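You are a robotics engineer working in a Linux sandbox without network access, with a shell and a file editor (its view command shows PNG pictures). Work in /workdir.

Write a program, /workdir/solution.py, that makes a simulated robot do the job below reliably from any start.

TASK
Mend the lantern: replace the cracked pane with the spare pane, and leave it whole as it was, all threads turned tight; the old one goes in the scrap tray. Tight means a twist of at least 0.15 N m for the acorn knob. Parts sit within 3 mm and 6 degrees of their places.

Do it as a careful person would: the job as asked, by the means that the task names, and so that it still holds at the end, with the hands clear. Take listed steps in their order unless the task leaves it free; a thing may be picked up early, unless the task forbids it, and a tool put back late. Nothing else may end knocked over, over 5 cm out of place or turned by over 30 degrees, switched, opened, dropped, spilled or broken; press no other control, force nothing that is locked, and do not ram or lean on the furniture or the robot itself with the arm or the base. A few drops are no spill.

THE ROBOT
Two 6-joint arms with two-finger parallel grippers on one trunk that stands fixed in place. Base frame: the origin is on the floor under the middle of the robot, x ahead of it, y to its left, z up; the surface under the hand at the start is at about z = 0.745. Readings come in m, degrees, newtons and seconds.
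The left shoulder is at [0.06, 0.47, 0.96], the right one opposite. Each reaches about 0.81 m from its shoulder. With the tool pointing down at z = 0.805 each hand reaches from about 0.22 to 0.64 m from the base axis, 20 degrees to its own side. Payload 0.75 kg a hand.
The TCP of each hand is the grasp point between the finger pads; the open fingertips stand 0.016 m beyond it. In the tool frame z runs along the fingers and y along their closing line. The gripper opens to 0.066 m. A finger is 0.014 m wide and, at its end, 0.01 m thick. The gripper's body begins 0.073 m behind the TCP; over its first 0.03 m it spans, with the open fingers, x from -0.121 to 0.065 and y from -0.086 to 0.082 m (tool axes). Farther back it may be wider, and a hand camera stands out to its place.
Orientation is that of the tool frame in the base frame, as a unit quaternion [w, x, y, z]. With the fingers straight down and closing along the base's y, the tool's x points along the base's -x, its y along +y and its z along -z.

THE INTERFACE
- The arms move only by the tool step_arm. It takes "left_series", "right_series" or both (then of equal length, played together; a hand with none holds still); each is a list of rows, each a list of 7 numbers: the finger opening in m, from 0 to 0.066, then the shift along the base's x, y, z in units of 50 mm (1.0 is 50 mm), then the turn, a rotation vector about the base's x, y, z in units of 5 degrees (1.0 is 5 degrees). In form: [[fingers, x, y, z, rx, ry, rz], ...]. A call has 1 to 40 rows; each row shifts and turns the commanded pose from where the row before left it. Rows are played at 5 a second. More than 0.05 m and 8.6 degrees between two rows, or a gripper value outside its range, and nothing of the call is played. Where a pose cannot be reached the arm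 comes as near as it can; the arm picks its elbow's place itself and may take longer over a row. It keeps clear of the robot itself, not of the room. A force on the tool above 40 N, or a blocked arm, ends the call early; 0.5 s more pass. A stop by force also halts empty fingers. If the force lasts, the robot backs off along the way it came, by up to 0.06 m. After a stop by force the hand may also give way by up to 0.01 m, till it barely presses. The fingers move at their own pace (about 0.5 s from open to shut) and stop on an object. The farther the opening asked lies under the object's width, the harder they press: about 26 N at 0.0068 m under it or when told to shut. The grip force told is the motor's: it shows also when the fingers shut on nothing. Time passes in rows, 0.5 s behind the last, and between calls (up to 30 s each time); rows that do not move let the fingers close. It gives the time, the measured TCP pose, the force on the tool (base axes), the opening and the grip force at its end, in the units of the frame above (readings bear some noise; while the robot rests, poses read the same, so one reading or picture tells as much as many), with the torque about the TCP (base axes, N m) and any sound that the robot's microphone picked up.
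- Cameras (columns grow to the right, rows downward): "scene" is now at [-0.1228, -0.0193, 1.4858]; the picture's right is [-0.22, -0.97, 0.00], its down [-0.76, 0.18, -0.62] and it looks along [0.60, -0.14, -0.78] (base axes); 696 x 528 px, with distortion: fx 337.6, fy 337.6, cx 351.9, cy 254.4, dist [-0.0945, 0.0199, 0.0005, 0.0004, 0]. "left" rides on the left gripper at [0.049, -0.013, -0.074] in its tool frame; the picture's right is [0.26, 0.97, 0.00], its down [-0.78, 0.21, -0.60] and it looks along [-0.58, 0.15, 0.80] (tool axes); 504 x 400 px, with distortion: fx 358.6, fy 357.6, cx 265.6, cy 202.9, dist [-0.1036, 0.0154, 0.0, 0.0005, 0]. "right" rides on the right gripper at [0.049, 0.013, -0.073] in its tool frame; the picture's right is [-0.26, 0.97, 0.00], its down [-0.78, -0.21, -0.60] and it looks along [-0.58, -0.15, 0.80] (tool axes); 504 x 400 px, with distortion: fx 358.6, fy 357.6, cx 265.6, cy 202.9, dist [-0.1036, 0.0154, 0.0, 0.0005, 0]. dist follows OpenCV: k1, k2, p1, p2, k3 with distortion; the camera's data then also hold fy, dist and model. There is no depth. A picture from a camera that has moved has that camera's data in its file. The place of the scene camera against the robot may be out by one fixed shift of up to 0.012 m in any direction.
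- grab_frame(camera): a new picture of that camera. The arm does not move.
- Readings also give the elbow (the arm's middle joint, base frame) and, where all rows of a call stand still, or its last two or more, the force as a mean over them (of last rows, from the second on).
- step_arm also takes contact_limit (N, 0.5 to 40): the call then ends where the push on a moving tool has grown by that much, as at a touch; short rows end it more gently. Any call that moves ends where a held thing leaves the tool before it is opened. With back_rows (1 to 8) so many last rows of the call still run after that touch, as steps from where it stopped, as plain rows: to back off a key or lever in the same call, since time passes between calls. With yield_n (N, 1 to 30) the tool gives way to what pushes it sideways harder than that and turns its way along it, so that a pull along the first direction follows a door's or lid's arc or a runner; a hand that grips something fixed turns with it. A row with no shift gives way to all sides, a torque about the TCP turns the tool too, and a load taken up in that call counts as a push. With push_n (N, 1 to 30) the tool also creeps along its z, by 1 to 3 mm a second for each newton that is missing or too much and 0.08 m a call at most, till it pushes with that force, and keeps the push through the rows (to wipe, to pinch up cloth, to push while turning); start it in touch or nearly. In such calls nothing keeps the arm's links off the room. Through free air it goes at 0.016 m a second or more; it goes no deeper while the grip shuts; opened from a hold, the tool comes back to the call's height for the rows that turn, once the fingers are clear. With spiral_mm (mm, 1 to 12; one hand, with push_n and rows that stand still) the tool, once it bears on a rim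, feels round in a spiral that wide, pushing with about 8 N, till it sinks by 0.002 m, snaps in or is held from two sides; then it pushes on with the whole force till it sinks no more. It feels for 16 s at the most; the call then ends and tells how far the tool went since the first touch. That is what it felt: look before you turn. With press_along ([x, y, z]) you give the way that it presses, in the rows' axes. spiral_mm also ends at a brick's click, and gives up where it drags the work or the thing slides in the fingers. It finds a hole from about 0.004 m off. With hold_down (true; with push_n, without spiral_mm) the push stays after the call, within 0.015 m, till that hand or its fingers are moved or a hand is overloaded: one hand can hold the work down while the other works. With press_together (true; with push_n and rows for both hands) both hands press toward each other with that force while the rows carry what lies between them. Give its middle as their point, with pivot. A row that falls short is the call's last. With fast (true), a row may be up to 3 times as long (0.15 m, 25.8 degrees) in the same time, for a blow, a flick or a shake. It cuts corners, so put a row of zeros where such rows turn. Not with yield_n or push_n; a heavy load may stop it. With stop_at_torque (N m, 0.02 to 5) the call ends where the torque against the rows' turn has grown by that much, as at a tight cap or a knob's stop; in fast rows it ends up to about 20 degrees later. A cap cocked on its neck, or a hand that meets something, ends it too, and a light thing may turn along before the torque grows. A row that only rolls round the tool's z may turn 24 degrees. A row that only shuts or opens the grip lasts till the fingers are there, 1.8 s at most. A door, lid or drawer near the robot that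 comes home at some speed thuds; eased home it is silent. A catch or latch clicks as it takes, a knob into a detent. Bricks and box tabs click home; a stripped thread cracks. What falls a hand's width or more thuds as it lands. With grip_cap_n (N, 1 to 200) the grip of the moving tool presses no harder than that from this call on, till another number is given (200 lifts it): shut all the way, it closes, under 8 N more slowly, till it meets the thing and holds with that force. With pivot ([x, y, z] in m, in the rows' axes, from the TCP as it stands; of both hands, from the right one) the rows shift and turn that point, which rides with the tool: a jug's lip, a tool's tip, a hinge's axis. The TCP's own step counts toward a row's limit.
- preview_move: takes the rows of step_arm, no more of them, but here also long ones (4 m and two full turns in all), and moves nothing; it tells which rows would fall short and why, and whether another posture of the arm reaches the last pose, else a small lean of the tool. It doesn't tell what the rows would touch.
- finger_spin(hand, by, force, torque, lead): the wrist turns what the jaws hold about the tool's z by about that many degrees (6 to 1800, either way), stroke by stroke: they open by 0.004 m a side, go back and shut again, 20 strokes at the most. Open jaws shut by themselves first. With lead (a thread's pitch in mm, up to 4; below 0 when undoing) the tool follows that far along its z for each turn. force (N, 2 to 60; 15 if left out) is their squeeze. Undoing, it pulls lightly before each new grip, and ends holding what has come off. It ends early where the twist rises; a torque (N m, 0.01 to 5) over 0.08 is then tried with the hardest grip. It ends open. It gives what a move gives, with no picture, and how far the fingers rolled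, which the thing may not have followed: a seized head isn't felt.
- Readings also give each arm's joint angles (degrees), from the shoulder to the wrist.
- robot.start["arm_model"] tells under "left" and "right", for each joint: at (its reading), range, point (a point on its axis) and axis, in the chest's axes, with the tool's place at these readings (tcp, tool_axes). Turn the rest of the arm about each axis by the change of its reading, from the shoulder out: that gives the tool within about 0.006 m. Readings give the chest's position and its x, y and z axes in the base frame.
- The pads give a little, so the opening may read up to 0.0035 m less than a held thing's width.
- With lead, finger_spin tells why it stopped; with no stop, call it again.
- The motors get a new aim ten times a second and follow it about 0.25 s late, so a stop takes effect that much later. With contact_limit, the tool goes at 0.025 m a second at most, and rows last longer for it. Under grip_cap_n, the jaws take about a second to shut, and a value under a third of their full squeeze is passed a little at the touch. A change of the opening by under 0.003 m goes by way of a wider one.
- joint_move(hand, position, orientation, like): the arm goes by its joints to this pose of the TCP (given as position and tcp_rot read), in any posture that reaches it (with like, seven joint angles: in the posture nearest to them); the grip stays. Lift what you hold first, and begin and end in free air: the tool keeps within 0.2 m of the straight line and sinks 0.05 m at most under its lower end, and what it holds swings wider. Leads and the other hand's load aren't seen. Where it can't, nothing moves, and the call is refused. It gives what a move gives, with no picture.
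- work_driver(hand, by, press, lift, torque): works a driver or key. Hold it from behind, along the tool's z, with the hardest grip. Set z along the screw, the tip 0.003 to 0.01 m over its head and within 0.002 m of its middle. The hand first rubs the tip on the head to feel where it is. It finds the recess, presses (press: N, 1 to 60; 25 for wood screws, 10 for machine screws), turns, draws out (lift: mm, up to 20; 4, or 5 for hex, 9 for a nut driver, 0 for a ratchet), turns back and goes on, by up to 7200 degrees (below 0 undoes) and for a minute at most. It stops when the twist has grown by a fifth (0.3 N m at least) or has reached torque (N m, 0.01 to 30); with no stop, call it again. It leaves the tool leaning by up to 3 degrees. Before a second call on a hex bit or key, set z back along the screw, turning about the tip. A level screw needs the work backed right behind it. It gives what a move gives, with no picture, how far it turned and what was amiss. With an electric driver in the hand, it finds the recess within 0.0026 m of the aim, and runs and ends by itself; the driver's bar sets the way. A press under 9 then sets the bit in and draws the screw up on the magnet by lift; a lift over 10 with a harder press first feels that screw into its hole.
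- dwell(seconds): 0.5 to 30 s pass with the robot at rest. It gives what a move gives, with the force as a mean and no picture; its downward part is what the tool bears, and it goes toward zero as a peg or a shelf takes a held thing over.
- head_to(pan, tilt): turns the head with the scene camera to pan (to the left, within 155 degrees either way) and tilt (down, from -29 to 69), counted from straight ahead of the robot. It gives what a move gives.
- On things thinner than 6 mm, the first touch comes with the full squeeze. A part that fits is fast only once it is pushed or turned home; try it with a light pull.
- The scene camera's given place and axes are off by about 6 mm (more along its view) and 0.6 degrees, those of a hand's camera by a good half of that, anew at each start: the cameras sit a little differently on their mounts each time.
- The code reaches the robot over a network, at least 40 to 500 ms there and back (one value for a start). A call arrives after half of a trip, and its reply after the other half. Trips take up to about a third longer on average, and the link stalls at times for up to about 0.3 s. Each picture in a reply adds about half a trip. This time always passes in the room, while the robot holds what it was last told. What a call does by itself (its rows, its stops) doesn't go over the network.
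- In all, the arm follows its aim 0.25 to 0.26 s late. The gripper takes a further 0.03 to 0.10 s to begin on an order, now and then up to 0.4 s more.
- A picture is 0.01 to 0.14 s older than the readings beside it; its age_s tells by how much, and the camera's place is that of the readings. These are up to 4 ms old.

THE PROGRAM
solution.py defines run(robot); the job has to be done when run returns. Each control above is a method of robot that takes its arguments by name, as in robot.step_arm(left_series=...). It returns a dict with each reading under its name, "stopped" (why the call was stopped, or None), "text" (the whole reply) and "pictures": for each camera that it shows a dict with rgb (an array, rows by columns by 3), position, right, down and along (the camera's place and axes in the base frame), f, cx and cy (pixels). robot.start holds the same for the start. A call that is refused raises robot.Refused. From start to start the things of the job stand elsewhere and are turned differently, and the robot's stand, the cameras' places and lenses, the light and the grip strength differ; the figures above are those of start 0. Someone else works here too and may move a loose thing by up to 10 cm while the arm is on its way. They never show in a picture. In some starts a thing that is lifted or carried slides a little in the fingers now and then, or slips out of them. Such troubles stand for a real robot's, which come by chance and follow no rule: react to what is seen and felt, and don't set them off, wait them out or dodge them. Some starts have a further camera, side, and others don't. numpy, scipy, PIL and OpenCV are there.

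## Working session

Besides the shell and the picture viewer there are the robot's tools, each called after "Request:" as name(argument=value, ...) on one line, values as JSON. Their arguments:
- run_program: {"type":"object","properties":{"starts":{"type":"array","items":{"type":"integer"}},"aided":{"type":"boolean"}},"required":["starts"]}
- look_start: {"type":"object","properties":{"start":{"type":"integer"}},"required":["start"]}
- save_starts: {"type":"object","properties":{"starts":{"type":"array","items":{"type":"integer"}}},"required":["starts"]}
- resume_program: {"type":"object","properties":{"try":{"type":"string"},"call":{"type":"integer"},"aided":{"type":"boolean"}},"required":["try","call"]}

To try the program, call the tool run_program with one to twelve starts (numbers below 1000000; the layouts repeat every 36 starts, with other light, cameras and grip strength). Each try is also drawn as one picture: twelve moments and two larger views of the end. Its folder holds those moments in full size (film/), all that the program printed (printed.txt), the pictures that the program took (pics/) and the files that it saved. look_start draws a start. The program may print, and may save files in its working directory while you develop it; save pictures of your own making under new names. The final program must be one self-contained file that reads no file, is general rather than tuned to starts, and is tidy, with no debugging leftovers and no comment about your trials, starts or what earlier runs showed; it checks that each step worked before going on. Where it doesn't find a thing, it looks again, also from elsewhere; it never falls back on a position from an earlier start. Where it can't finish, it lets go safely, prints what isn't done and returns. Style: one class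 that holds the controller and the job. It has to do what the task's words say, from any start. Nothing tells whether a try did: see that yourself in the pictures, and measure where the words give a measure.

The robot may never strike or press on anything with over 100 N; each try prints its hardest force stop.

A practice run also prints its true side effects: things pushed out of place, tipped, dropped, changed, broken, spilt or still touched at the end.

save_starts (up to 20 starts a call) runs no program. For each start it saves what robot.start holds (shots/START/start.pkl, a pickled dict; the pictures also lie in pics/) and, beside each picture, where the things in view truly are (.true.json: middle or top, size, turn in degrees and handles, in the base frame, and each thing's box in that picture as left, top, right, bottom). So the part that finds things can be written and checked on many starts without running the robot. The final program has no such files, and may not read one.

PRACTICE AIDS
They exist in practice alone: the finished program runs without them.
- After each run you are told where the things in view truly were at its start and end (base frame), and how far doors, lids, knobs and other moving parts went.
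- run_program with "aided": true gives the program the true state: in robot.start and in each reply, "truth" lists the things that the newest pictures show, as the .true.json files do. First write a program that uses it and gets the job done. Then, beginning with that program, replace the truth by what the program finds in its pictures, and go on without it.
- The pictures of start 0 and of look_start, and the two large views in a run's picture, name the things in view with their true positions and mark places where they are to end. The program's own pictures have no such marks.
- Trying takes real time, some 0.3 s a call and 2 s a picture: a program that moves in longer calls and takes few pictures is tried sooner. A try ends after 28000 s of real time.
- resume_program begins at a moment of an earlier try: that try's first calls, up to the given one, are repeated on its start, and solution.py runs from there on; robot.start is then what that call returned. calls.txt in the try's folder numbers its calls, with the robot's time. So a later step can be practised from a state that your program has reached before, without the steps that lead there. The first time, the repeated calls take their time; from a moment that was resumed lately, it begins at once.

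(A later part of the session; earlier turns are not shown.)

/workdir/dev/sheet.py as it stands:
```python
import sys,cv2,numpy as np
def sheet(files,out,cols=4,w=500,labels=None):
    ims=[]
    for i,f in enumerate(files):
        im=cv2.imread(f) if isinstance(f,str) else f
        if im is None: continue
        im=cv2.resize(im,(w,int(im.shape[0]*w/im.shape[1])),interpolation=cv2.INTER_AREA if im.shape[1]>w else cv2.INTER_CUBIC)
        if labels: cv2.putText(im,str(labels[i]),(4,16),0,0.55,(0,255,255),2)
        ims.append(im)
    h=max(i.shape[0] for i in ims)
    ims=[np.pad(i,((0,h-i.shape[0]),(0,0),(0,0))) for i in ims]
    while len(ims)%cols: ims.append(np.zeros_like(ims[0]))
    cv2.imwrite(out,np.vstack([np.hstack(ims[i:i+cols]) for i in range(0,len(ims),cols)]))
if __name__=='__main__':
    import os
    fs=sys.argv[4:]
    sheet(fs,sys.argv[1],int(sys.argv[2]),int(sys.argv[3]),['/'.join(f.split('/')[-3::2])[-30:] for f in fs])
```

View /workdir/dev/a.png

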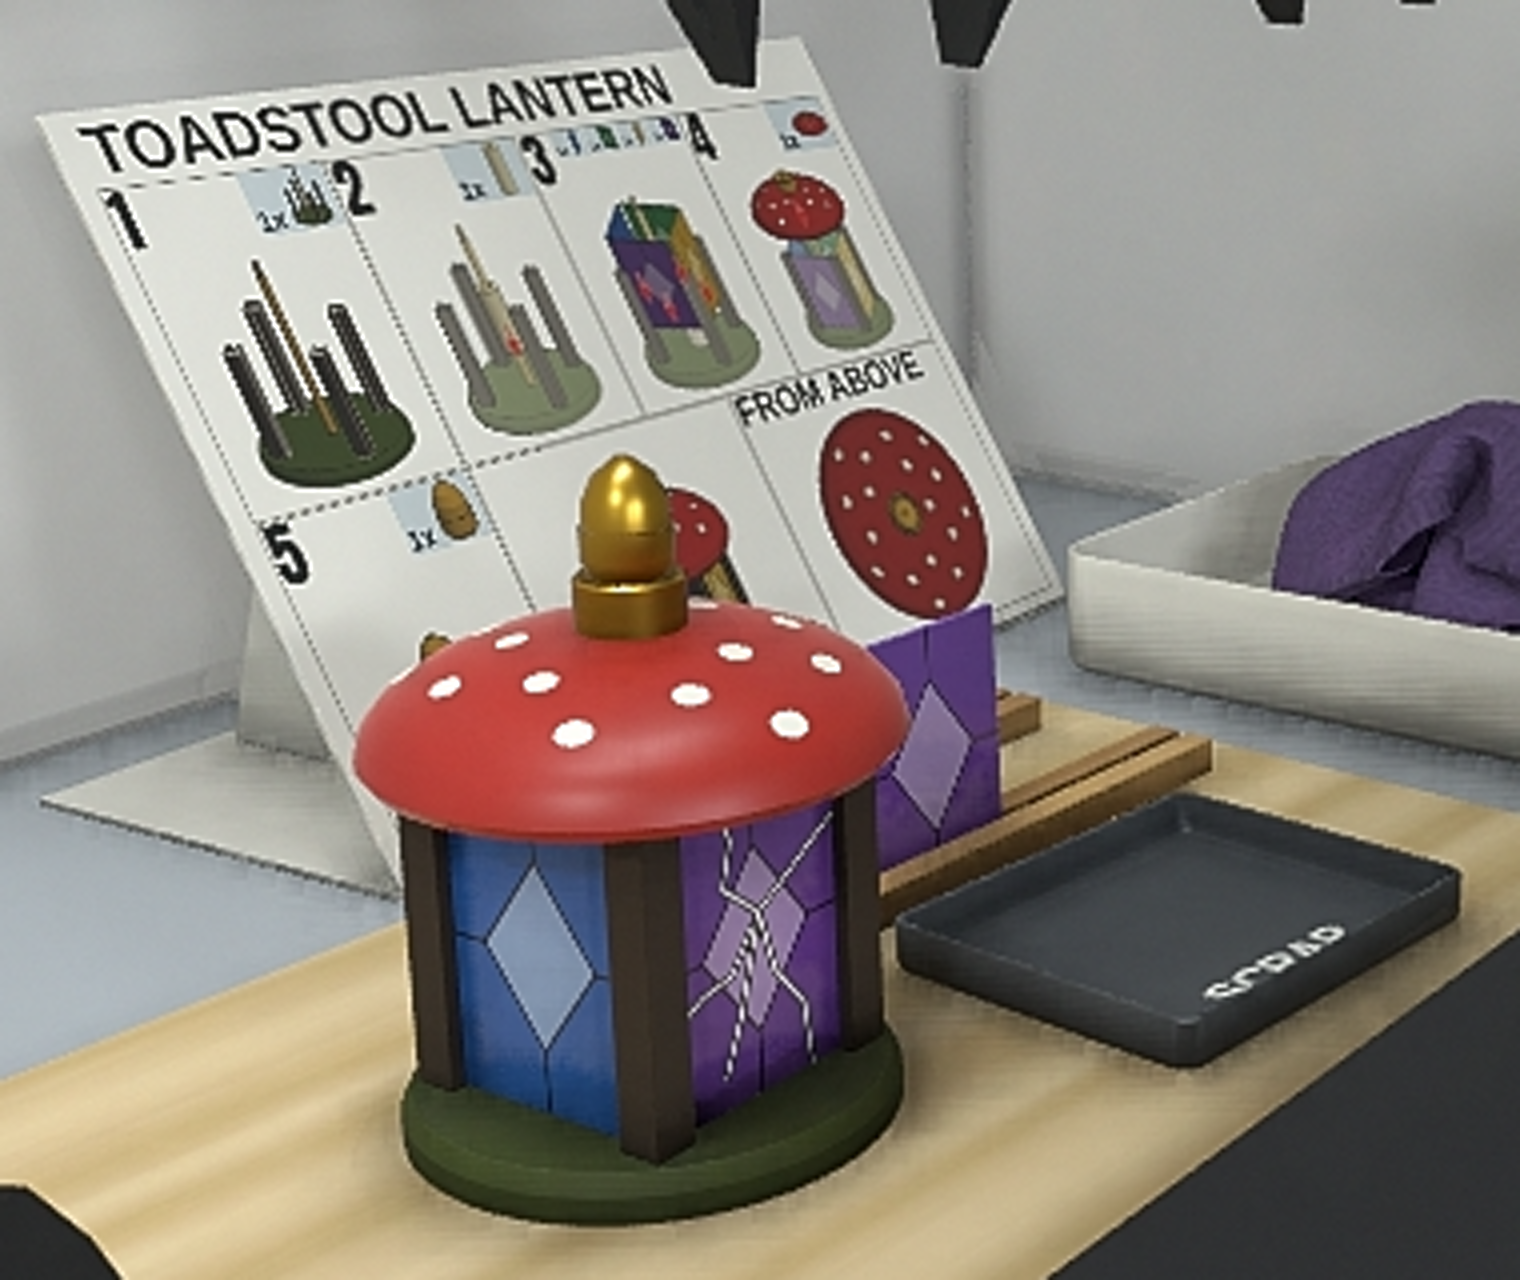

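View /workdir/dev/b.png

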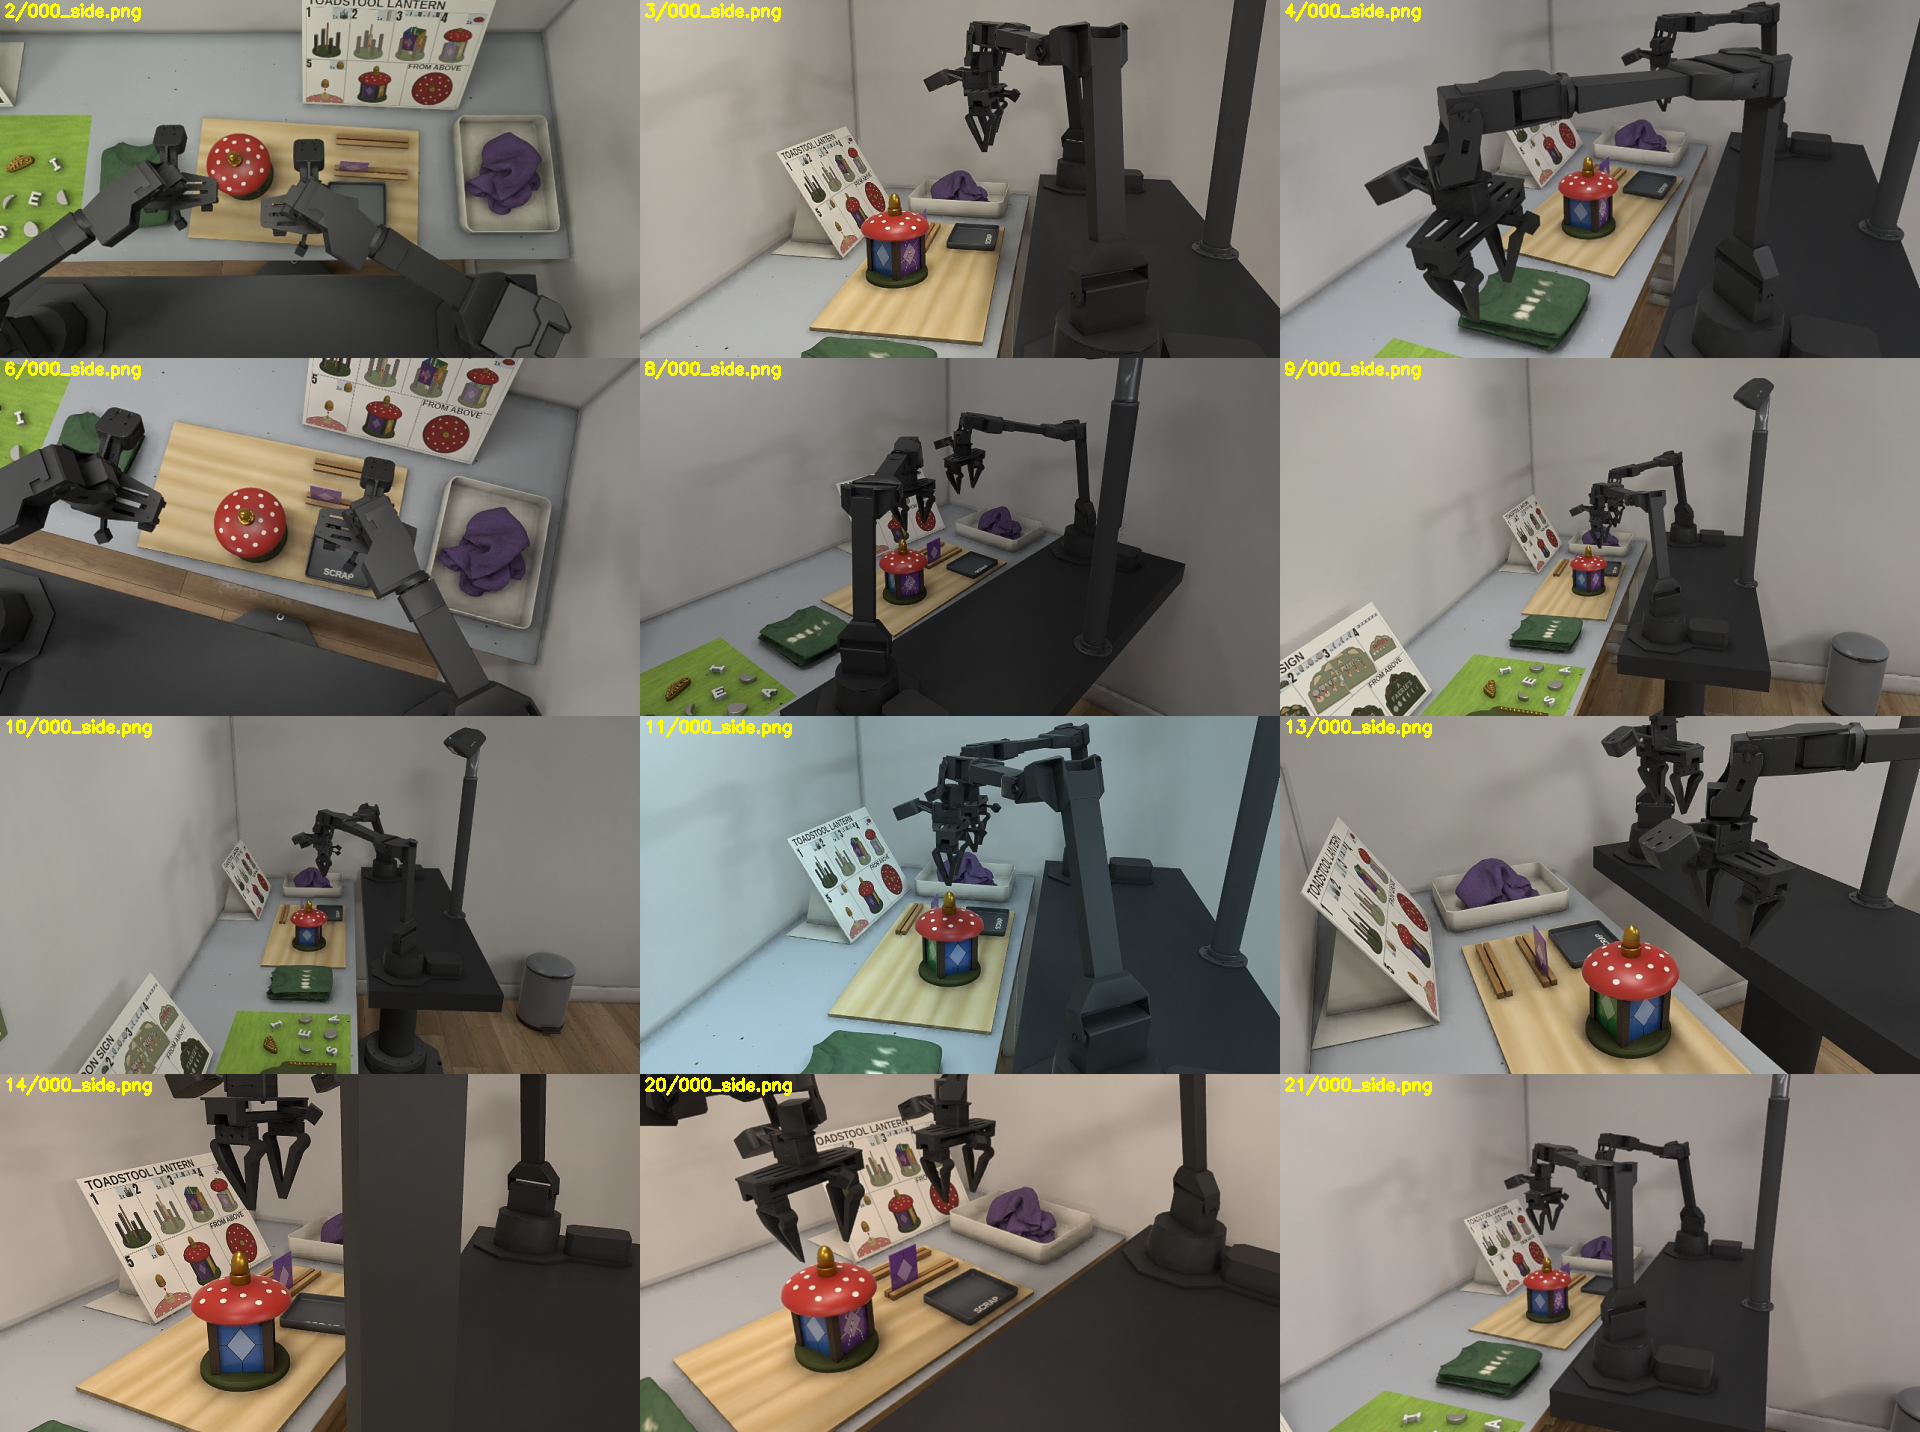

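```bash
cd /workdir; cat > solution.py <<'E'
import os,sys,time,numpy as np
def run(robot):
    print(os.getcwd(), os.listdir('.'), os.path.exists('/workdir/dev'), sys.version)
    print([a for a in dir(robot) if not a.startswith('_')])
    def show(r):
        print({k:v for k,v in r.items() if k not in('pictures','text','truth')}); print('TEXT',r['text']); print('PICS',list(r.get('pictures',{}).keys()))
    r=robot.step_arm(left_series=[[0.066,0.4,-0.4,-0.4,0,0,0]]*3); show(r)
    r=robot.step_arm(left_series=[[0.066,0,0,0,0,0,0]]*3); show(r)
    r=robot.dwell(seconds=0.5); show(r)
    r=robot.grab_frame(camera='left'); show(r)
    r=robot.preview_move(left_series=[[0.066,2,0,0,0,0,0],[0.066,8,0,0,0,0,0]]); show(r)
    r=robot.step_arm(left_series=[[0.0,0,0,0,0,0,0]]); show(r)
    r=robot.grab_frame(camera='left'); show(r)
    print(r.get('truth'))
E
```

```text
(no output)
```

Request:
run_program(starts=[0], aided=true)

```text
start 0: the program ran to its end; ended at 6 s after 7 calls; force stops 0; side effects: none; picture: runs/004_start0/film.png
truly, at the start (base frame, m): lantern frame middle [0.479, 0.105, 0.838], turned -86.0 degrees; spare pane middle [0.553, -0.094, 0.8], turned -87.0 degrees; toadstool roof middle [0.479, 0.105, 0.887], turned -86.0 degrees; acorn knob middle [0.479, 0.105, 0.928], turned -86.0 degrees; cracked pane middle [0.44, 0.102, 0.814], turned -86.0 degrees; scrap tray top [0.434, -0.165, 0.758], turned -87.0 degrees; scrap tray middle [0.434, -0.165, 0.763], turned -87.0 degrees; lantern project board middle [0.511, 0.019, 0.756], turned -87.0 degrees
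truly, at the end (base frame, m): lantern frame middle [0.479, 0.105, 0.838], turned -86.0 degrees; spare pane middle [0.553, -0.094, 0.8], turned -87.0 degrees; toadstool roof middle [0.479, 0.105, 0.887], turned -86.0 degrees; acorn knob middle [0.479, 0.105, 0.928], turned -86.0 degrees; cracked pane middle [0.44, 0.102, 0.814], turned -86.0 degrees; scrap tray top [0.434, -0.165, 0.758], turned -87.0 degrees; scrap tray middle [0.434, -0.165, 0.763], turned -87.0 degrees; lantern project board middle [0.511, 0.019, 0.756], turned -87.0 degrees
], 'right_mean force': [-0.05, 0.13, 0.04], 'right_ft_torque': [0.05, -0.02, 0.01], 'right_grip_width': 0.0657, 'right_grip_force': 0.1, 'right_joint angles': [52.2, 17.7, 0.0, 75.7, 0.1, 87.7, 51.9], 'right_elbow': [0.151, -0.3521, 1.2284], "left joints allow a turn about the tool's z of": [220.0, -120.0], 'chest position': [0.0001, 0.0, 0.9597], 'chest axes': [[1.0, 0.0, 0.0], [0.0, 1.0, 0.0], [0.0, 0.0, 1.0]], 'head pan, tilt': [-12.9, 51.7]}
TEXT t: 5.4
left_position: [0.3533, 0.1375, 1.0743]
left_tcp_rot: [-0.006, 0.0, 1.0, 0.006]
left_ft_force: [-5.8, 5.9, -4.9]
left_mean force: [-4.86, 5.33, -3.45]
left_ft_torque: [-0.13, -0.08, -0.02]
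left_grip_width: 0.0001
left_grip_force: 20.4
left_joint angles: [48.6, 18.3, 0.0, 62.5, 0.1, 100.2, 48.5]
left_elbow: [0.1591, 0.3609, 1.2222]
right_position: [0.3318, -0.1191, 1.0108]
right_tcp_rot: [-0.005, -0.003, 1.0, -0.007]
right_ft_force: [-0.4, 0.4, -0.3]
right_mean force: [-0.05, 0.13, 0.04]
right_ft_torque: [0.05, -0.02, 0.01]
right_grip_width: 0.0657
right_grip_force: 0.1
right_joint angles: [52.2, 17.7, 0.0, 75.7, 0.1, 87.7, 51.9]
right_elbow: [0.151, -0.3521, 1.2284]
left joints allow a turn about the tool's z of: [220.0, -120.0]
chest position: [0.0001, 0.0, 0.9597]
chest axes: [[1.0, 0.0, 0.0], [0.0, 1.0, 0.0], [0.0, 0.0, 1.0]]
head pan, tilt: [-12.9, 51.7]
PICS []
{'stopped': None, 'taken': ''}
TEXT taken
PICS ['left']
[{'name': 'lantern frame', 'centre': [0.479, 0.105, 0.838], 'size': [0.14, 0.14, 0.169], 'yaw': -86.0, 'tilt': 0, 'foot_top_z': [0.754, 0.923]}, {'name': 'spare pane', 'centre': [0.553, -0.094, 0.8], 'size': [0.07, 0.003, 0.092], 'yaw': -87.0, 'tilt': 2, 'foot_top_z': [0.754, 0.846]}, {'name': 'toadstool roof', 'centre': [0.479, 0.105, 0.887], 'size': [0.15, 0.146, 0.05], 'yaw': -86.0, 'tilt': 0, 'foot_top_z': [0.862, 0.912]}, {'name': 'acorn knob', 'centre': [0.479, 0.105, 0.928], 'size': [0.026, 0.026, 0.033], 'yaw': -86.0, 'tilt': 0, 'foot_top_z': [0.912, 0.945]}, {'name': 'cracked pane', 'centre': [0.44, 0.102, 0.814], 'size': [0.07, 0.003, 0.092], 'yaw': -86.0, 'tilt': 0, 'foot_top_z': [0.768, 0.86]}, {'name': 'scrap tray', 'top': [0.434, -0.165, 0.758], 'size': [0.14, 0.116], 'yaw': -87.0}, {'name': 'scrap tray', 'centre': [0.434, -0.165, 0.763], 'size': [0.15, 0.125, 0.018], 'yaw': -87.0, 'tilt': 0, 'foot_top_z': [0.754, 0.772]}, {'name': 'lantern project board', 'centre': [0.511, 0.019, 0.756], 'size': [0.58, 0.32, 0.023], 'yaw': -87.0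, 'tilt': 0, 'foot_top_z': [0.745, 0.768]}]
```

```bash
cd /workdir; ls -R runs/004_start0; cat runs/004_start0/calls.txt; grep -v "^right_\|^chest\|^head" runs/004_start0/printed.txt | cut -c1-420 | head -70
```

```text
runs/004_start0:
calls.txt
film
film.png
pics
printed.txt
solution.py

runs/004_start0/film:
00_0s.png
01_0s.png
02_0s.png
03_5s.png
04_5s.png
05_5s.png
06_5s.png
07_5s.png
08_5s.png
09_6s.png
10_6s.png
11_6s.png

runs/004_start0/pics:
000_left.json
000_left.png
000_right.json
000_right.png
000_scene.json
000_scene.png
004_left.json
004_left.png
008_left.json
008_left.png
1 1.2 s step_arm
2 2.5 s step_arm
3 3.7 s dwell
4 3.9 s grab_frame
5 4.1 s preview_move
6 5.4 s step_arm
7 5.6 s grab_frame
/workdir/runs/004_start0 ['.link', 'solution.py', 'printed.txt', 'pics'] True 3.13.15 (main, Aug  5 2026, 12:25:43) [GCC 15.3.0]
['Refused', 'start']
{'stopped': None, 't': 1.2, 'left_position': [0.3506, 0.1378, 1.0741], 'left_tcp_rot': [-0.007, 0.001, 1.0, 0.008], 'left_ft_force': [-5.0, 6.2, -3.1], 'left_ft_torque': [0.1, 0.18, 0.0], 'left_grip_width': 0.066, 'left_grip_force': 0.0, 'left_joint angles': [48.8, 18.1, 0.0, 63.0, 0.1, 100.3, 48.7], 'left_elbow': [0.1629, 0.3589, 1.2263], 'right_position': [0.3319, -0.119, 1.0109], 'right_tcp_rot': [-0.005, -0.003, 
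TEXT t: 1.2
left_position: [0.3506, 0.1378, 1.0741]
left_tcp_rot: [-0.007, 0.001, 1.0, 0.008]
left_ft_force: [-5.0, 6.2, -3.1]
left_ft_torque: [0.1, 0.18, 0.0]
left_grip_width: 0.066
left_grip_force: 0.0
left_joint angles: [48.8, 18.1, 0.0, 63.0, 0.1, 100.3, 48.7]
left_elbow: [0.1629, 0.3589, 1.2263]
left joints allow a turn about the tool's z of: [220.0, -120.0]
PICS []
{'stopped': None, 't': 2.5, 'left_position': [0.3514, 0.137, 1.0743], 'left_tcp_rot': [-0.007, 0.001, 1.0, 0.007], 'left_ft_force': [-4.7, 6.1, -2.2], 'left_mean force': [-4.99, 5.62, -3.02], 'left_ft_torque': [0.08, 0.13, -0.01], 'left_grip_width': 0.066, 'left_grip_force': 0.1, 'left_joint angles': [48.8, 18.2, 0.0, 62.7, 0.1, 100.3, 48.7], 'left_elbow': [0.1599, 0.3531, 1.2261], 'right_position': [0.3319, -0.119, 
TEXT t: 2.5
left_position: [0.3514, 0.137, 1.0743]
left_tcp_rot: [-0.007, 0.001, 1.0, 0.007]
left_ft_force: [-4.7, 6.1, -2.2]
left_mean force: [-4.99, 5.62, -3.02]
left_ft_torque: [0.08, 0.13, -0.01]
left_grip_width: 0.066
left_grip_force: 0.1
left_joint angles: [48.8, 18.2, 0.0, 62.7, 0.1, 100.3, 48.7]
left_elbow: [0.1599, 0.3531, 1.2261]
left joints allow a turn about the tool's z of: [220.0, -120.0]
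PICS []
{'stopped': None, 't': 3.7, 'left_position': [0.3515, 0.1369, 1.0745], 'left_tcp_rot': [-0.006, 0.001, 1.0, 0.007], 'left_ft_force': [-4.1, 4.2, -2.3], 'left_mean force': [-4.72, 5.38, -2.84], 'left_ft_torque': [0.06, 0.14, -0.02], 'left_grip_width': 0.066, 'left_grip_force': 0.0, 'left_joint angles': [48.8, 18.2, 0.0, 62.7, 0.1, 100.2, 48.6], 'left_elbow': [0.1599, 0.3531, 1.2261], 'right_position': [0.3318, -0.119,
TEXT t: 3.7
left_position: [0.3515, 0.1369, 1.0745]
left_tcp_rot: [-0.006, 0.001, 1.0, 0.007]
left_ft_force: [-4.1, 4.2, -2.3]
left_mean force: [-4.72, 5.38, -2.84]
left_ft_torque: [0.06, 0.14, -0.02]
left_grip_width: 0.066
left_grip_force: 0.0
left_joint angles: [48.8, 18.2, 0.0, 62.7, 0.1, 100.2, 48.6]
left_elbow: [0.1599, 0.3531, 1.2261]
PICS []
{'stopped': None, 'taken': ''}
TEXT taken
PICS ['left']
{'stopped': None, 'left hand would fall short': 'row 2 (row 2: the arm is stretched; short by 0.4 m and 0.0 degrees; no clear posture reaches the last pose from here)'}
TEXT left hand would fall short: row 2 (row 2: the arm is stretched; short by 0.4 m and 0.0 degrees; no clear posture reaches the last pose from here)
PICS []
{'stopped': None, 't': 5.4, 'left_position': [0.3533, 0.1375, 1.0743], 'left_tcp_rot': [-0.006, 0.0, 1.0, 0.006], 'left_ft_force': [-5.8, 5.9, -4.9], 'left_mean force': [-4.86, 5.33, -3.45], 'left_ft_torque': [-0.13, -0.08, -0.02], 'left_grip_width': 0.0001, 'left_grip_force': 20.4, 'left_joint angles': [48.6, 18.3, 0.0, 62.5, 0.1, 100.2, 48.5], 'left_elbow': [0.1591, 0.3609, 1.2222], 'right_position': [0.3318, -0.11
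TEXT t: 5.4
left_position: [0.3533, 0.1375, 1.0743]
left_tcp_rot: [-0.006, 0.0, 1.0, 0.006]
left_ft_force: [-5.8, 5.9, -4.9]
left_mean force: [-4.86, 5.33, -3.45]
left_ft_torque: [-0.13, -0.08, -0.02]
left_grip_width: 0.0001
left_grip_force: 20.4
left_joint angles: [48.6, 18.3, 0.0, 62.5, 0.1, 100.2, 48.5]
left_elbow: [0.1591, 0.3609, 1.2222]
left joints allow a turn about the tool's z of: [220.0, -120.0]
PICS []
{'stopped': None, 'taken': ''}
TEXT taken
PICS ['left']
[{'name': 'lantern frame', 'centre': [0.479, 0.105, 0.838], 'size': [0.14, 0.14, 0.169], 'yaw': -86.0, 'tilt': 0, 'foot_top_z': [0.754, 0.923]}, {'name': 'spare pane', 'centre': [0.553, -0.094, 0.8], 'size': [0.07, 0.003, 0.092], 'yaw': -87.0, 'tilt': 2, 'foot_top_z': [0.754, 0.846]}, {'name': 'toadstool roof', 'centre': [0.479, 0.105, 0.887], 'size': [0.15, 0.146, 0.05], 'yaw': -86.0, 'tilt': 0, 'foot_top_z': [0.862
```

```bash
cd /workdir; cat > dev/h.py <<'E'
import pickle,os,numpy as np,cv2
from scipy.spatial.transform import Rotation as Ro
np.set_printoptions(precision=4,suppress=True,linewidth=160)
def q2R(q): return Ro.from_quat([q[1],q[2],q[3],q[0]]).as_matrix()
def rv(v): return Ro.from_rotvec(v).as_matrix()
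def vr(R): return Ro.from_matrix(R).as_rotvec()
def Rz(d): return rv([0,0,np.radians(d)])
def Rx(d): return rv([np.radians(d),0,0])
def Ry(d): return rv([0,np.radians(d),0])
DOWN=np.diag([-1.,1,-1])
def tool(az,lean=0,roll=0):
    "az: azimuth of the tool's x (camera side); lean>0 puts the wrist on the camera's side"
    return Rz(az-180)@DOWN@Ry(-lean)@Rx(roll)
class H:
    def __init__(s,robot):
        s.r=robot; s.last=robot.start; s.n=0; s.log=[]
        if 'left_position' not in s.last: s.last=robot.dwell(seconds=0.5)
        s.cmd={h:s.pose(h) for h in('left','right')}
        s.g={h:(0.066 if s.last[h+'_grip_force']<2 else 0.0) for h in('left','right')}
    def pose(s,h): return np.array(s.last[h+'_position']),q2R(s.last[h+'_tcp_rot'])
    def call(s,name,**k):
        r=getattr(s.r,name)(**k)
        if 'left_position' in r: s.last=r
        return r
    def say(s,h,tag=''):
        r=s.last;p,R=s.pose(h);c=s.cmd[h]
        extra={k:v for k,v in r.items() if not k.startswith(('left_','right_','chest','head','left j','right j')) and k not in('text','pictures','truth','t') and v}
        print(f"{tag} t={r['t']} {h} p={p} err={np.round((p-c[0])*1e3,1)} rerr={np.round(np.degrees(vr(R@c[1].T)),1)} F={r[h+'_ft_force']} T={r[h+'_ft_torque']} w={r[h+'_grip_width']} gf={r[h+'_grip_force']} q={r[h+'_joint angles']} {extra}")
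    def go(s,h,p=None,R=None,g=None,v=0.03,w=7,tail=0,say=True,**k):
        p0,R0=s.cmd[h]
        p=p0 if p is None else np.array(p,float); R=R0 if R is None else R
        if g is not None: s.g[h]=g
        d=p-p0; a=vr(R@R0.T)
        n=max(1,int(np.ceil(max(np.linalg.norm(d)/v,np.degrees(np.linalg.norm(a))/w))))
        rows=[[s.g[h],*map(float,d/n/0.05),*map(float,np.degrees(a)/n/5)]]*n+[[s.g[h],0,0,0,0,0,0]]*tail
        for i in range(0,len(rows),40):
            r=s.call('step_arm',**{h+'_series':rows[i:i+40]},**k)
        s.cmd[h]=(p,R)
        if say: s.say(h,'go')
        if r['stopped']: s.cmd[h]=s.pose(h)
        return r
    def fine(s,h,p,R,n=2):
        p=np.array(p,float)
        s.go(h,p,R,tail=1)
        for i in range(n):
            pm,Rm=s.pose(h); c=s.cmd[h]
            s.go(h,c[0]+p-pm,R@Rm.T@c[1],tail=1)
    def pic(s,cam,tag=''):
        r=s.r.grab_frame(camera=cam); P=dict(r['pictures'][cam]); P['tag']=tag;P['cam']=cam
        P['read']={k:v for k,v in s.last.items() if k not in('pictures','text')}; P['truth']=r.get('truth')
        s.n+=1
        pickle.dump(P,open(f'p{s.n:03d}_{cam}.pkl','wb')); cv2.imwrite(f'p{s.n:03d}_{cam}.png',P['rgb'][...,::-1])
        print('pic',s.n,cam,tag)
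        return P
    def truth(s,P,names=None):
        for t in P.get('truth') or []:
            if 'centre' in t and (names is None or any(n in t['name'] for n in names)): print('   ',t['name'],t['centre'],t.get('yaw'),t.get('tilt'))
E
cat > solution.py <<'E'
import sys; sys.path.insert(0,'/workdir/dev')
from h import *
def run(robot):
    s=H(robot); L=np.array([0.412,0.039,0.928])
    s.go('right',[0.3,-0.3,1.05])
    for az,back,up in [(180,0.09,0.07),(135,0.09,0.07),(90,0.09,0.07),(135,0.04,0.05),(180,0.04,0.05),(225,0.04,0.05),(90,0.04,0.05),(45,0.02,0.05),(135,0,0.045),(135,0,0.02)]:
        R=tool(az); s.fine('left',L+R[:,0]*back+[0,0,up],R,1); s.pic('left',f'{az} {back} {up}')
    s.pic('side')
    s.go('left',L+[0,0.05,0.07]); s.go('left',[0.3,0.25,1.0])
    for az,lean,p in [(180,0,[0.29,0.039,0.93]),(180,20,[0.3,0.039,0.93])]:
        s.fine('left',p,tool(az,lean),1); s.pic('left'); s.pic('side')
    s.go('left',[0.3,0.25,1.0],tool(135),g=0.0,tail=2); s.pic('left','shut')
    s.go('left',g=0.026,tail=3); s.pic('left','26')
    s.go('left',g=0.066,tail=3); s.pic('left','66')
E
```

```text
(no output)
```

Request:
run_program(starts=[1], aided=true)

```text
start 1: the program ran to its end; ended at 58 s after 48 calls; force stops 0; side effects: none; picture: runs/005_start1/film.png
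truly, at the start (base frame, m): lantern frame middle [0.412, 0.039, 0.838], turned -89.0 degrees; spare pane middle [0.451, -0.131, 0.8], turned -92.0 degrees; blue pane middle [0.411, 0.078, 0.814], turned -179.0 degrees; toadstool roof middle [0.412, 0.039, 0.887], turned -89.0 degrees; acorn knob middle [0.412, 0.039, 0.928], turned -89.0 degrees; cracked pane middle [0.373, 0.038, 0.814], turned -89.0 degrees; scrap tray top [0.347, -0.134, 0.758], turned -95.0 degrees; scrap tray middle [0.347, -0.134, 0.763], turned -95.0 degrees; lantern project board middle [0.418, -0.015, 0.756], turned -92.0 degrees
truly, at the end (base frame, m): lantern frame middle [0.412, 0.039, 0.838], turned -89.0 degrees; spare pane middle [0.451, -0.131, 0.8], turned -92.0 degrees; blue pane middle [0.411, 0.078, 0.814], turned -179.0 degrees; toadstool roof middle [0.412, 0.039, 0.887], turned -89.0 degrees; acorn knob middle [0.412, 0.039, 0.928], turned -89.0 degrees; cracked pane middle [0.373, 0.038, 0.814], turned -89.0 degrees; scrap tray top [0.347, -0.134, 0.758], turned -95.0 degrees; folded green t-shirt middle [0.407, 0.455, 0.776], turned -89.0 degrees; scrap tray middle [0.347, -0.134, 0.763], turned -95.0 degrees; folded green t-shirt middle [0.417, 0.459, 0.755], turned -91.0 degrees; purple t-shirt middle [0.431, -0.488, 0.783]; laundry tray middle [0.427, -0.48, 0.772], turned -90.0 degrees; lantern project board middle [0.418, -0.015, 0.756], turned -92.0 degrees
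2.2] T=[0.15, 0.11, 0.0] w=0.0658 gf=0.1 q=[50.1, 48.4, 0.0, 33.5, 0.8, 99.7, 5.2] {}
go t=37.6 left p=[0.4116 0.0366 0.9717] err=[  1.6   0.9 -17.8] rerr=[ 0.6  2.1 -0.1] F=[0.3, 1.2, -3.0] T=[-0.16, -0.04, -0.03] w=0.0658 gf=0.0 q=[50.8, 48.5, 0.0, 30.5, 0.4, 101.2, 5.7] {}
pic 9 left 135 0 0.045
go t=39.2 left p=[0.4081 0.0386 0.9358] err=[ -3.9  -0.4 -12.2] rerr=[ 0.7  1.6 -0.1] F=[7.0, -7.7, 1.1] T=[0.14, 0.01, 0.02] w=0.0658 gf=0.0 q=[50.8, 47.0, 0.0, 40.2, 0.8, 94.3, 5.8] {}
go t=40.2 left p=[0.4131 0.0409 0.9411] err=[ -2.8   1.5 -19.1] rerr=[0.9 2.4 0. ] F=[2.8, -3.6, -2.1] T=[-0.04, 0.0, 0.0] w=0.0658 gf=0.0 q=[50.4, 46.5, 0.0, 40.2, 0.5, 94.0, 5.4] {}
pic 10 left 135 0 0.02
pic 11 side 
go t=42.0 left p=[0.413  0.0884 0.9862] err=[  1.   -0.6 -11.8] rerr=[0.4 1.8 0. ] F=[7.4, -8.8, 0.6] T=[0.02, 0.08, -0.02] w=0.0658 gf=0.0 q=[47.1, 34.9, 0.0, 52.5, 0.5, 92.7, 2.1] {}
go t=44.1 left p=[0.2995 0.2514 0.9976] err=[-0.5  1.4 -2.4] rerr=[-0.2  1.3 -0.1] F=[3.7, -4.6, 1.3] T=[0.14, 0.09, 0.01] w=0.0658 gf=0.1 q=[42.1, -5.7, 0.0, 108.7, 0.5, 76.4, -3.2] {}
go t=46.6 left p=[0.2889 0.0414 0.9323] err=[-1.1  2.4  2.3] rerr=[-0.3 -0.1 -0.3] F=[-3.9, 6.8, -1.2] T=[-0.08, -0.11, -0.02] w=0.0658 gf=0.0 q=[61.8, 27.7, 0.0, 75.0, 0.1, 77.0, 61.5] {}
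go t=47.6 left p=[0.2905 0.0385 0.9292] err=[-0.6  1.9  1.5] rerr=[-0.5 -0.  -0.2] F=[-2.5, 6.0, -1.9] T=[-0.18, -0.08, 0.0] w=0.0658 gf=0.1 q=[61.8, 28.8, 0.0, 73.8, 0.1, 77.4, 61.9] {}
pic 12 left 
pic 13 side 
go t=49.7 left p=[0.2998 0.0403 0.9214] err=[-0.2  1.3 -8.6] rerr=[ 0.9  0.5 -0.4] F=[3.3, -7.9, 0.0] T=[0.17, 0.12, 0.06] w=0.0658 gf=0.0 q=[68.2, 25.1, 0.0, 83.7, -20.2, 65.7, 75.1] {}
go t=50.7 left p=[0.3005 0.0405 0.9265] err=[  0.3   2.8 -12.1] rerr=[ 1.5  0.6 -0.2] F=[0.2, -1.3, -2.8] T=[-0.18, 0.03, -0.02] w=0.0658 gf=0.0 q=[68.2, 24.8, 0.0, 83.2, -20.4, 66.4, 75.6] {}
pic 14 left 
pic 15 side 
go t=53.9 left p=[0.3027 0.2485 1.0015] err=[ 2.7 -1.5  1.5] rerr=[-0.4  1.  -0. ] F=[3.8, -4.3, 0.3] T=[-0.06, -0.19, 0.01] w=0.0003 gf=22.3 q=[41.8, -4.4, 0.0, 106.4, 1.0, 78.5, -3.4] {}
pic 16 left shut
go t=55.9 left p=[0.3019 0.2493 1.0016] err=[ 1.9 -0.7  1.6] rerr=[-0.4  1.  -0. ] F=[4.2, -4.1, 0.9] T=[-0.07, -0.08, -0.01] w=0.0262 gf=0.1 q=[41.8, -4.5, 0.0, 106.5, 1.0, 78.5, -3.4] {}
pic 17 left 26
go t=57.8 left p=[0.3015 0.2496 1.0017] err=[ 1.5 -0.4  1.7] rerr=[-0.3  1.1 -0. ] F=[1.9, -2.9, -1.2] T=[-0.09, -0.06, 0.04] w=0.0658 gf=0.0 q=[41.8, -4.5, 0.0, 106.5, 1.0, 78.6, -3.4] {}
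pic 18 left 66
```

```bash
cd /workdir; cut -c1-200 runs/005_start1/printed.txt | head -32; python3 dev/sheet.py dev/a.png 4 480 runs/005_start1/p0{01,02,03,04,05,06,07,08,09,10,12,14,16,17,18}_left.png runs/005_start1/p011_side.png
```

```text
go t=2.1 right p=[ 0.3007 -0.2983  1.0507] err=[0.7 1.7 0.7] rerr=[-0.1  0.2 -0.1] F=[4.7, 2.6, 2.3] T=[-0.1, 0.09, -0.01] w=0.0662 gf=0.1 q=[35.6, -11.4, 0.0, 104.3, -0.2, 88.0, 35.5] {}
go t=3.9 left p=[0.3179 0.0404 0.9981] err=[-4.1  1.4  0.1] rerr=[ 0.5  0.3 -0.1] F=[-4.0, 5.8, -2.0] T=[0.18, 0.05, 0.02] w=0.0658 gf=0.1 q=[59.0, 30.3, 0.0, 58.0, 0.2, 92.2, 58.8] {}
go t=5.0 left p=[0.3224 0.0381 0.9981] err=[-3.7  0.5  0.2] rerr=[-0.   0.2 -0. ] F=[-5.0, 7.6, -2.0] T=[0.08, 0.0, -0.03] w=0.0658 gf=0.0 q=[58.7, 30.7, 0.0, 57.4, 0.1, 91.6, 58.8] {}
pic 1 left 180 0.09 0.07
go t=7.5 left p=[0.3498 0.1021 0.9898] err=[ 1.4 -0.5 -8.2] rerr=[ 0.8  1.5 -0. ] F=[6.2, -8.1, 1.4] T=[0.1, 0.04, 0.0] w=0.0658 gf=0.0 q=[51.5, 23.6, 0.0, 70.6, 0.7, 87.4, 6.4] {}
go t=8.6 left p=[0.348  0.103  0.9986] err=[ 1.1 -0.2 -7.6] rerr=[ 0.4  1.9 -0.2] F=[4.8, -6.0, 1.5] T=[0.02, 0.1, -0.04] w=0.0658 gf=0.0 q=[51.6, 21.9, 0.0, 71.5, 0.5, 86.6, 6.5] {}
pic 2 left 135 0.09 0.07
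go t=11.1 left p=[0.4111 0.1296 0.9961] err=[-0.9  0.6 -1.9] rerr=[0.2 1.7 0.3] F=[-7.3, 4.6, -2.1] T=[-0.06, -0.16, -0.01] w=0.0658 gf=0.0 q=[43.7, 28.2, 0.0, 61.9, 1.0, 91.4, -45.9] {}
go t=12.2 left p=[0.4142 0.1287 0.9936] err=[ 1.3  0.3 -6.3] rerr=[0.6 2.3 0.4] F=[5.5, -5.7, 2.4] T=[0.08, 0.19, 0.0] w=0.0658 gf=0.1 q=[43.8, 28.3, 0.0, 62.2, 0.2, 90.2, -46.1] {}
pic 3 left 90 0.09 0.07
go t=14.7 left p=[0.3832 0.07   0.9762] err=[-0.5  2.7 -1.8] rerr=[-0.3  1.1 -0. ] F=[-6.2, 6.6, -1.2] T=[-0.07, -0.14, 0.01] w=0.0658 gf=0.0 q=[50.6, 33.8, 0.0, 56.3, 1.0, 90.5, 5.6] {}
go t=15.8 left p=[0.3827 0.0655 0.9787] err=[-1.5  0.9 -1.1] rerr=[-0.2  1.1 -0.2] F=[-6.2, 6.9, -2.1] T=[-0.18, -0.08, 0.0] w=0.0658 gf=0.1 q=[51.5, 34.1, 0.0, 55.2, -0.1, 90.7, 6.3] {}
pic 4 left 135 0.04 0.05
go t=18.3 left p=[0.3722 0.0416 0.9754] err=[ 0.2  2.6 -2.6] rerr=[-0.1  0.  -0.1] F=[-3.9, 3.7, -1.4] T=[-0.09, 0.0, -0.01] w=0.0658 gf=0.2 q=[53.9, 37.6, 0.0, 49.7, 0.1, 92.6, 53.8] {}
go t=19.4 left p=[0.3726 0.0386 0.9776] err=[ 0.8  2.2 -3. ] rerr=[-0.2  0.  -0.2] F=[-5.5, 8.6, -2.3] T=[-0.17, -0.03, -0.02] w=0.0658 gf=0.1 q=[54.1, 38.4, 0.0, 47.9, 0.0, 93.7, 53.9] {}
pic 5 left 180 0.04 0.05
go t=21.9 left p=[0.3834 0.0115 0.9755] err=[-0.3  0.8 -2.5] rerr=[ 0.6 -0.5  0. ] F=[-6.5, 8.8, -2.2] T=[-0.14, -0.04, -0.02] w=0.0658 gf=0.0 q=[55.1, 51.0, 0.0, 25.1, -0.8, 104.1, 99.8] {}
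go t=23.0 left p=[0.3826 0.0104 0.9762] err=[-1.4  0.5 -4.3] rerr=[ 0.6 -0.6  0.1] F=[2.0, -4.0, 1.5] T=[0.19, 0.06, 0.01] w=0.0658 gf=0.1 q=[55.0, 51.2, 0.0, 24.4, -0.1, 104.4, 99.9] {}
pic 6 left 225 0.04 0.05
go t=28.1 left p=[0.4109 0.0793 0.9648] err=[ -1.1   0.3 -13.2] rerr=[1.1 2.6 0.2] F=[7.7, -9.9, 1.6] T=[0.1, 0.16, 0.01] w=0.0658 gf=0.0 q=[47.6, 38.7, 0.0, 49.8, 1.2, 94.0, -42.1] {}
go t=29.1 left p=[0.4143 0.0801 0.9792] err=[  1.2   1.4 -12. ] rerr=[0.8 2.9 0.1] F=[7.5, -7.1, 1.0] T=[0.05, 0.14, -0.01] w=0.0658 gf=0.1 q=[47.6, 36.8, 0.0, 50.5, 0.3, 92.8, -42.5] {}
pic 7 left 90 0.04 0.05
go t=31.8 left p=[0.4271 0.0558 0.9769] err=[ 1.   2.7 -1.1] rerr=[1.1 1.9 0.5] F=[-2.7, 3.5, -0.4] T=[0.01, 0.04, 0.05] w=0.0658 gf=0.0 q=[48.2, 50.4, 0.0, 25.8, 0.8, 105.8, -86.2] {}
go t=32.8 left p=[0.4258 0.0524 0.9638] err=[  0.6   1.9 -15.3] rerr=[2.2 2.8 0.1] F=[10.3, -10.7, 1.9] T=[0.07, 0.15, 0.0] w=0.0658 gf=0.0 q=[48.8, 48.7, 0.0, 31.7, -0.2, 101.0, -86.6] {}
pic 8 left 45 0.02 0.05
go t=36.6 left p=[0.414  0.0423 0.9565] err=[  2.    3.3 -16.5] rerr=[ 0.7  1.7 -0. ] F=[10.6, -12.4, 2.2] T=[0.15, 0.11, 0.0] w=0.0658 gf=0.1 q=[50.1, 48.4, 0.0, 33.5, 0.8, 99.7, 5.2] {}
go t=37.6 left p=[0.4116 0.0366 0.9717] err=[  1.6   0.9 -17.8] rerr=[ 0.6  2.1 -0.1] F=[0.3, 1.2, -3.0] T=[-0.16, -0.04, -0.03] w=0.0658 gf=0.0 q=[50.8, 48.5, 0.0, 30.5, 0.4, 101.2, 5.7] {}
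pic 9 left 135 0 0.045
go t=39.2 left p=[0.4081 0.0386 0.9358] err=[ -3.9  -0.4 -12.2] rerr=[ 0.7  1.6 -0.1] F=[7.0, -7.7, 1.1] T=[0.14, 0.01, 0.02] w=0.0658 gf=0.0 q=[50.8, 47.0, 0.0, 40.2, 0.8, 94.3, 5.8] {}
go t=40.2 left p=[0.4131 0.0409 0.9411] err=[ -2.8   1.5 -19.1] rerr=[0.9 2.4 0. ] F=[2.8, -3.6, -2.1] T=[-0.04, 0.0, 0.0] w=0.0658 gf=0.0 q=[50.4, 46.5, 0.0, 40.2, 0.5, 94.0, 5.4] {}
pic 10 left 135 0 0.02
pic 11 side 
```

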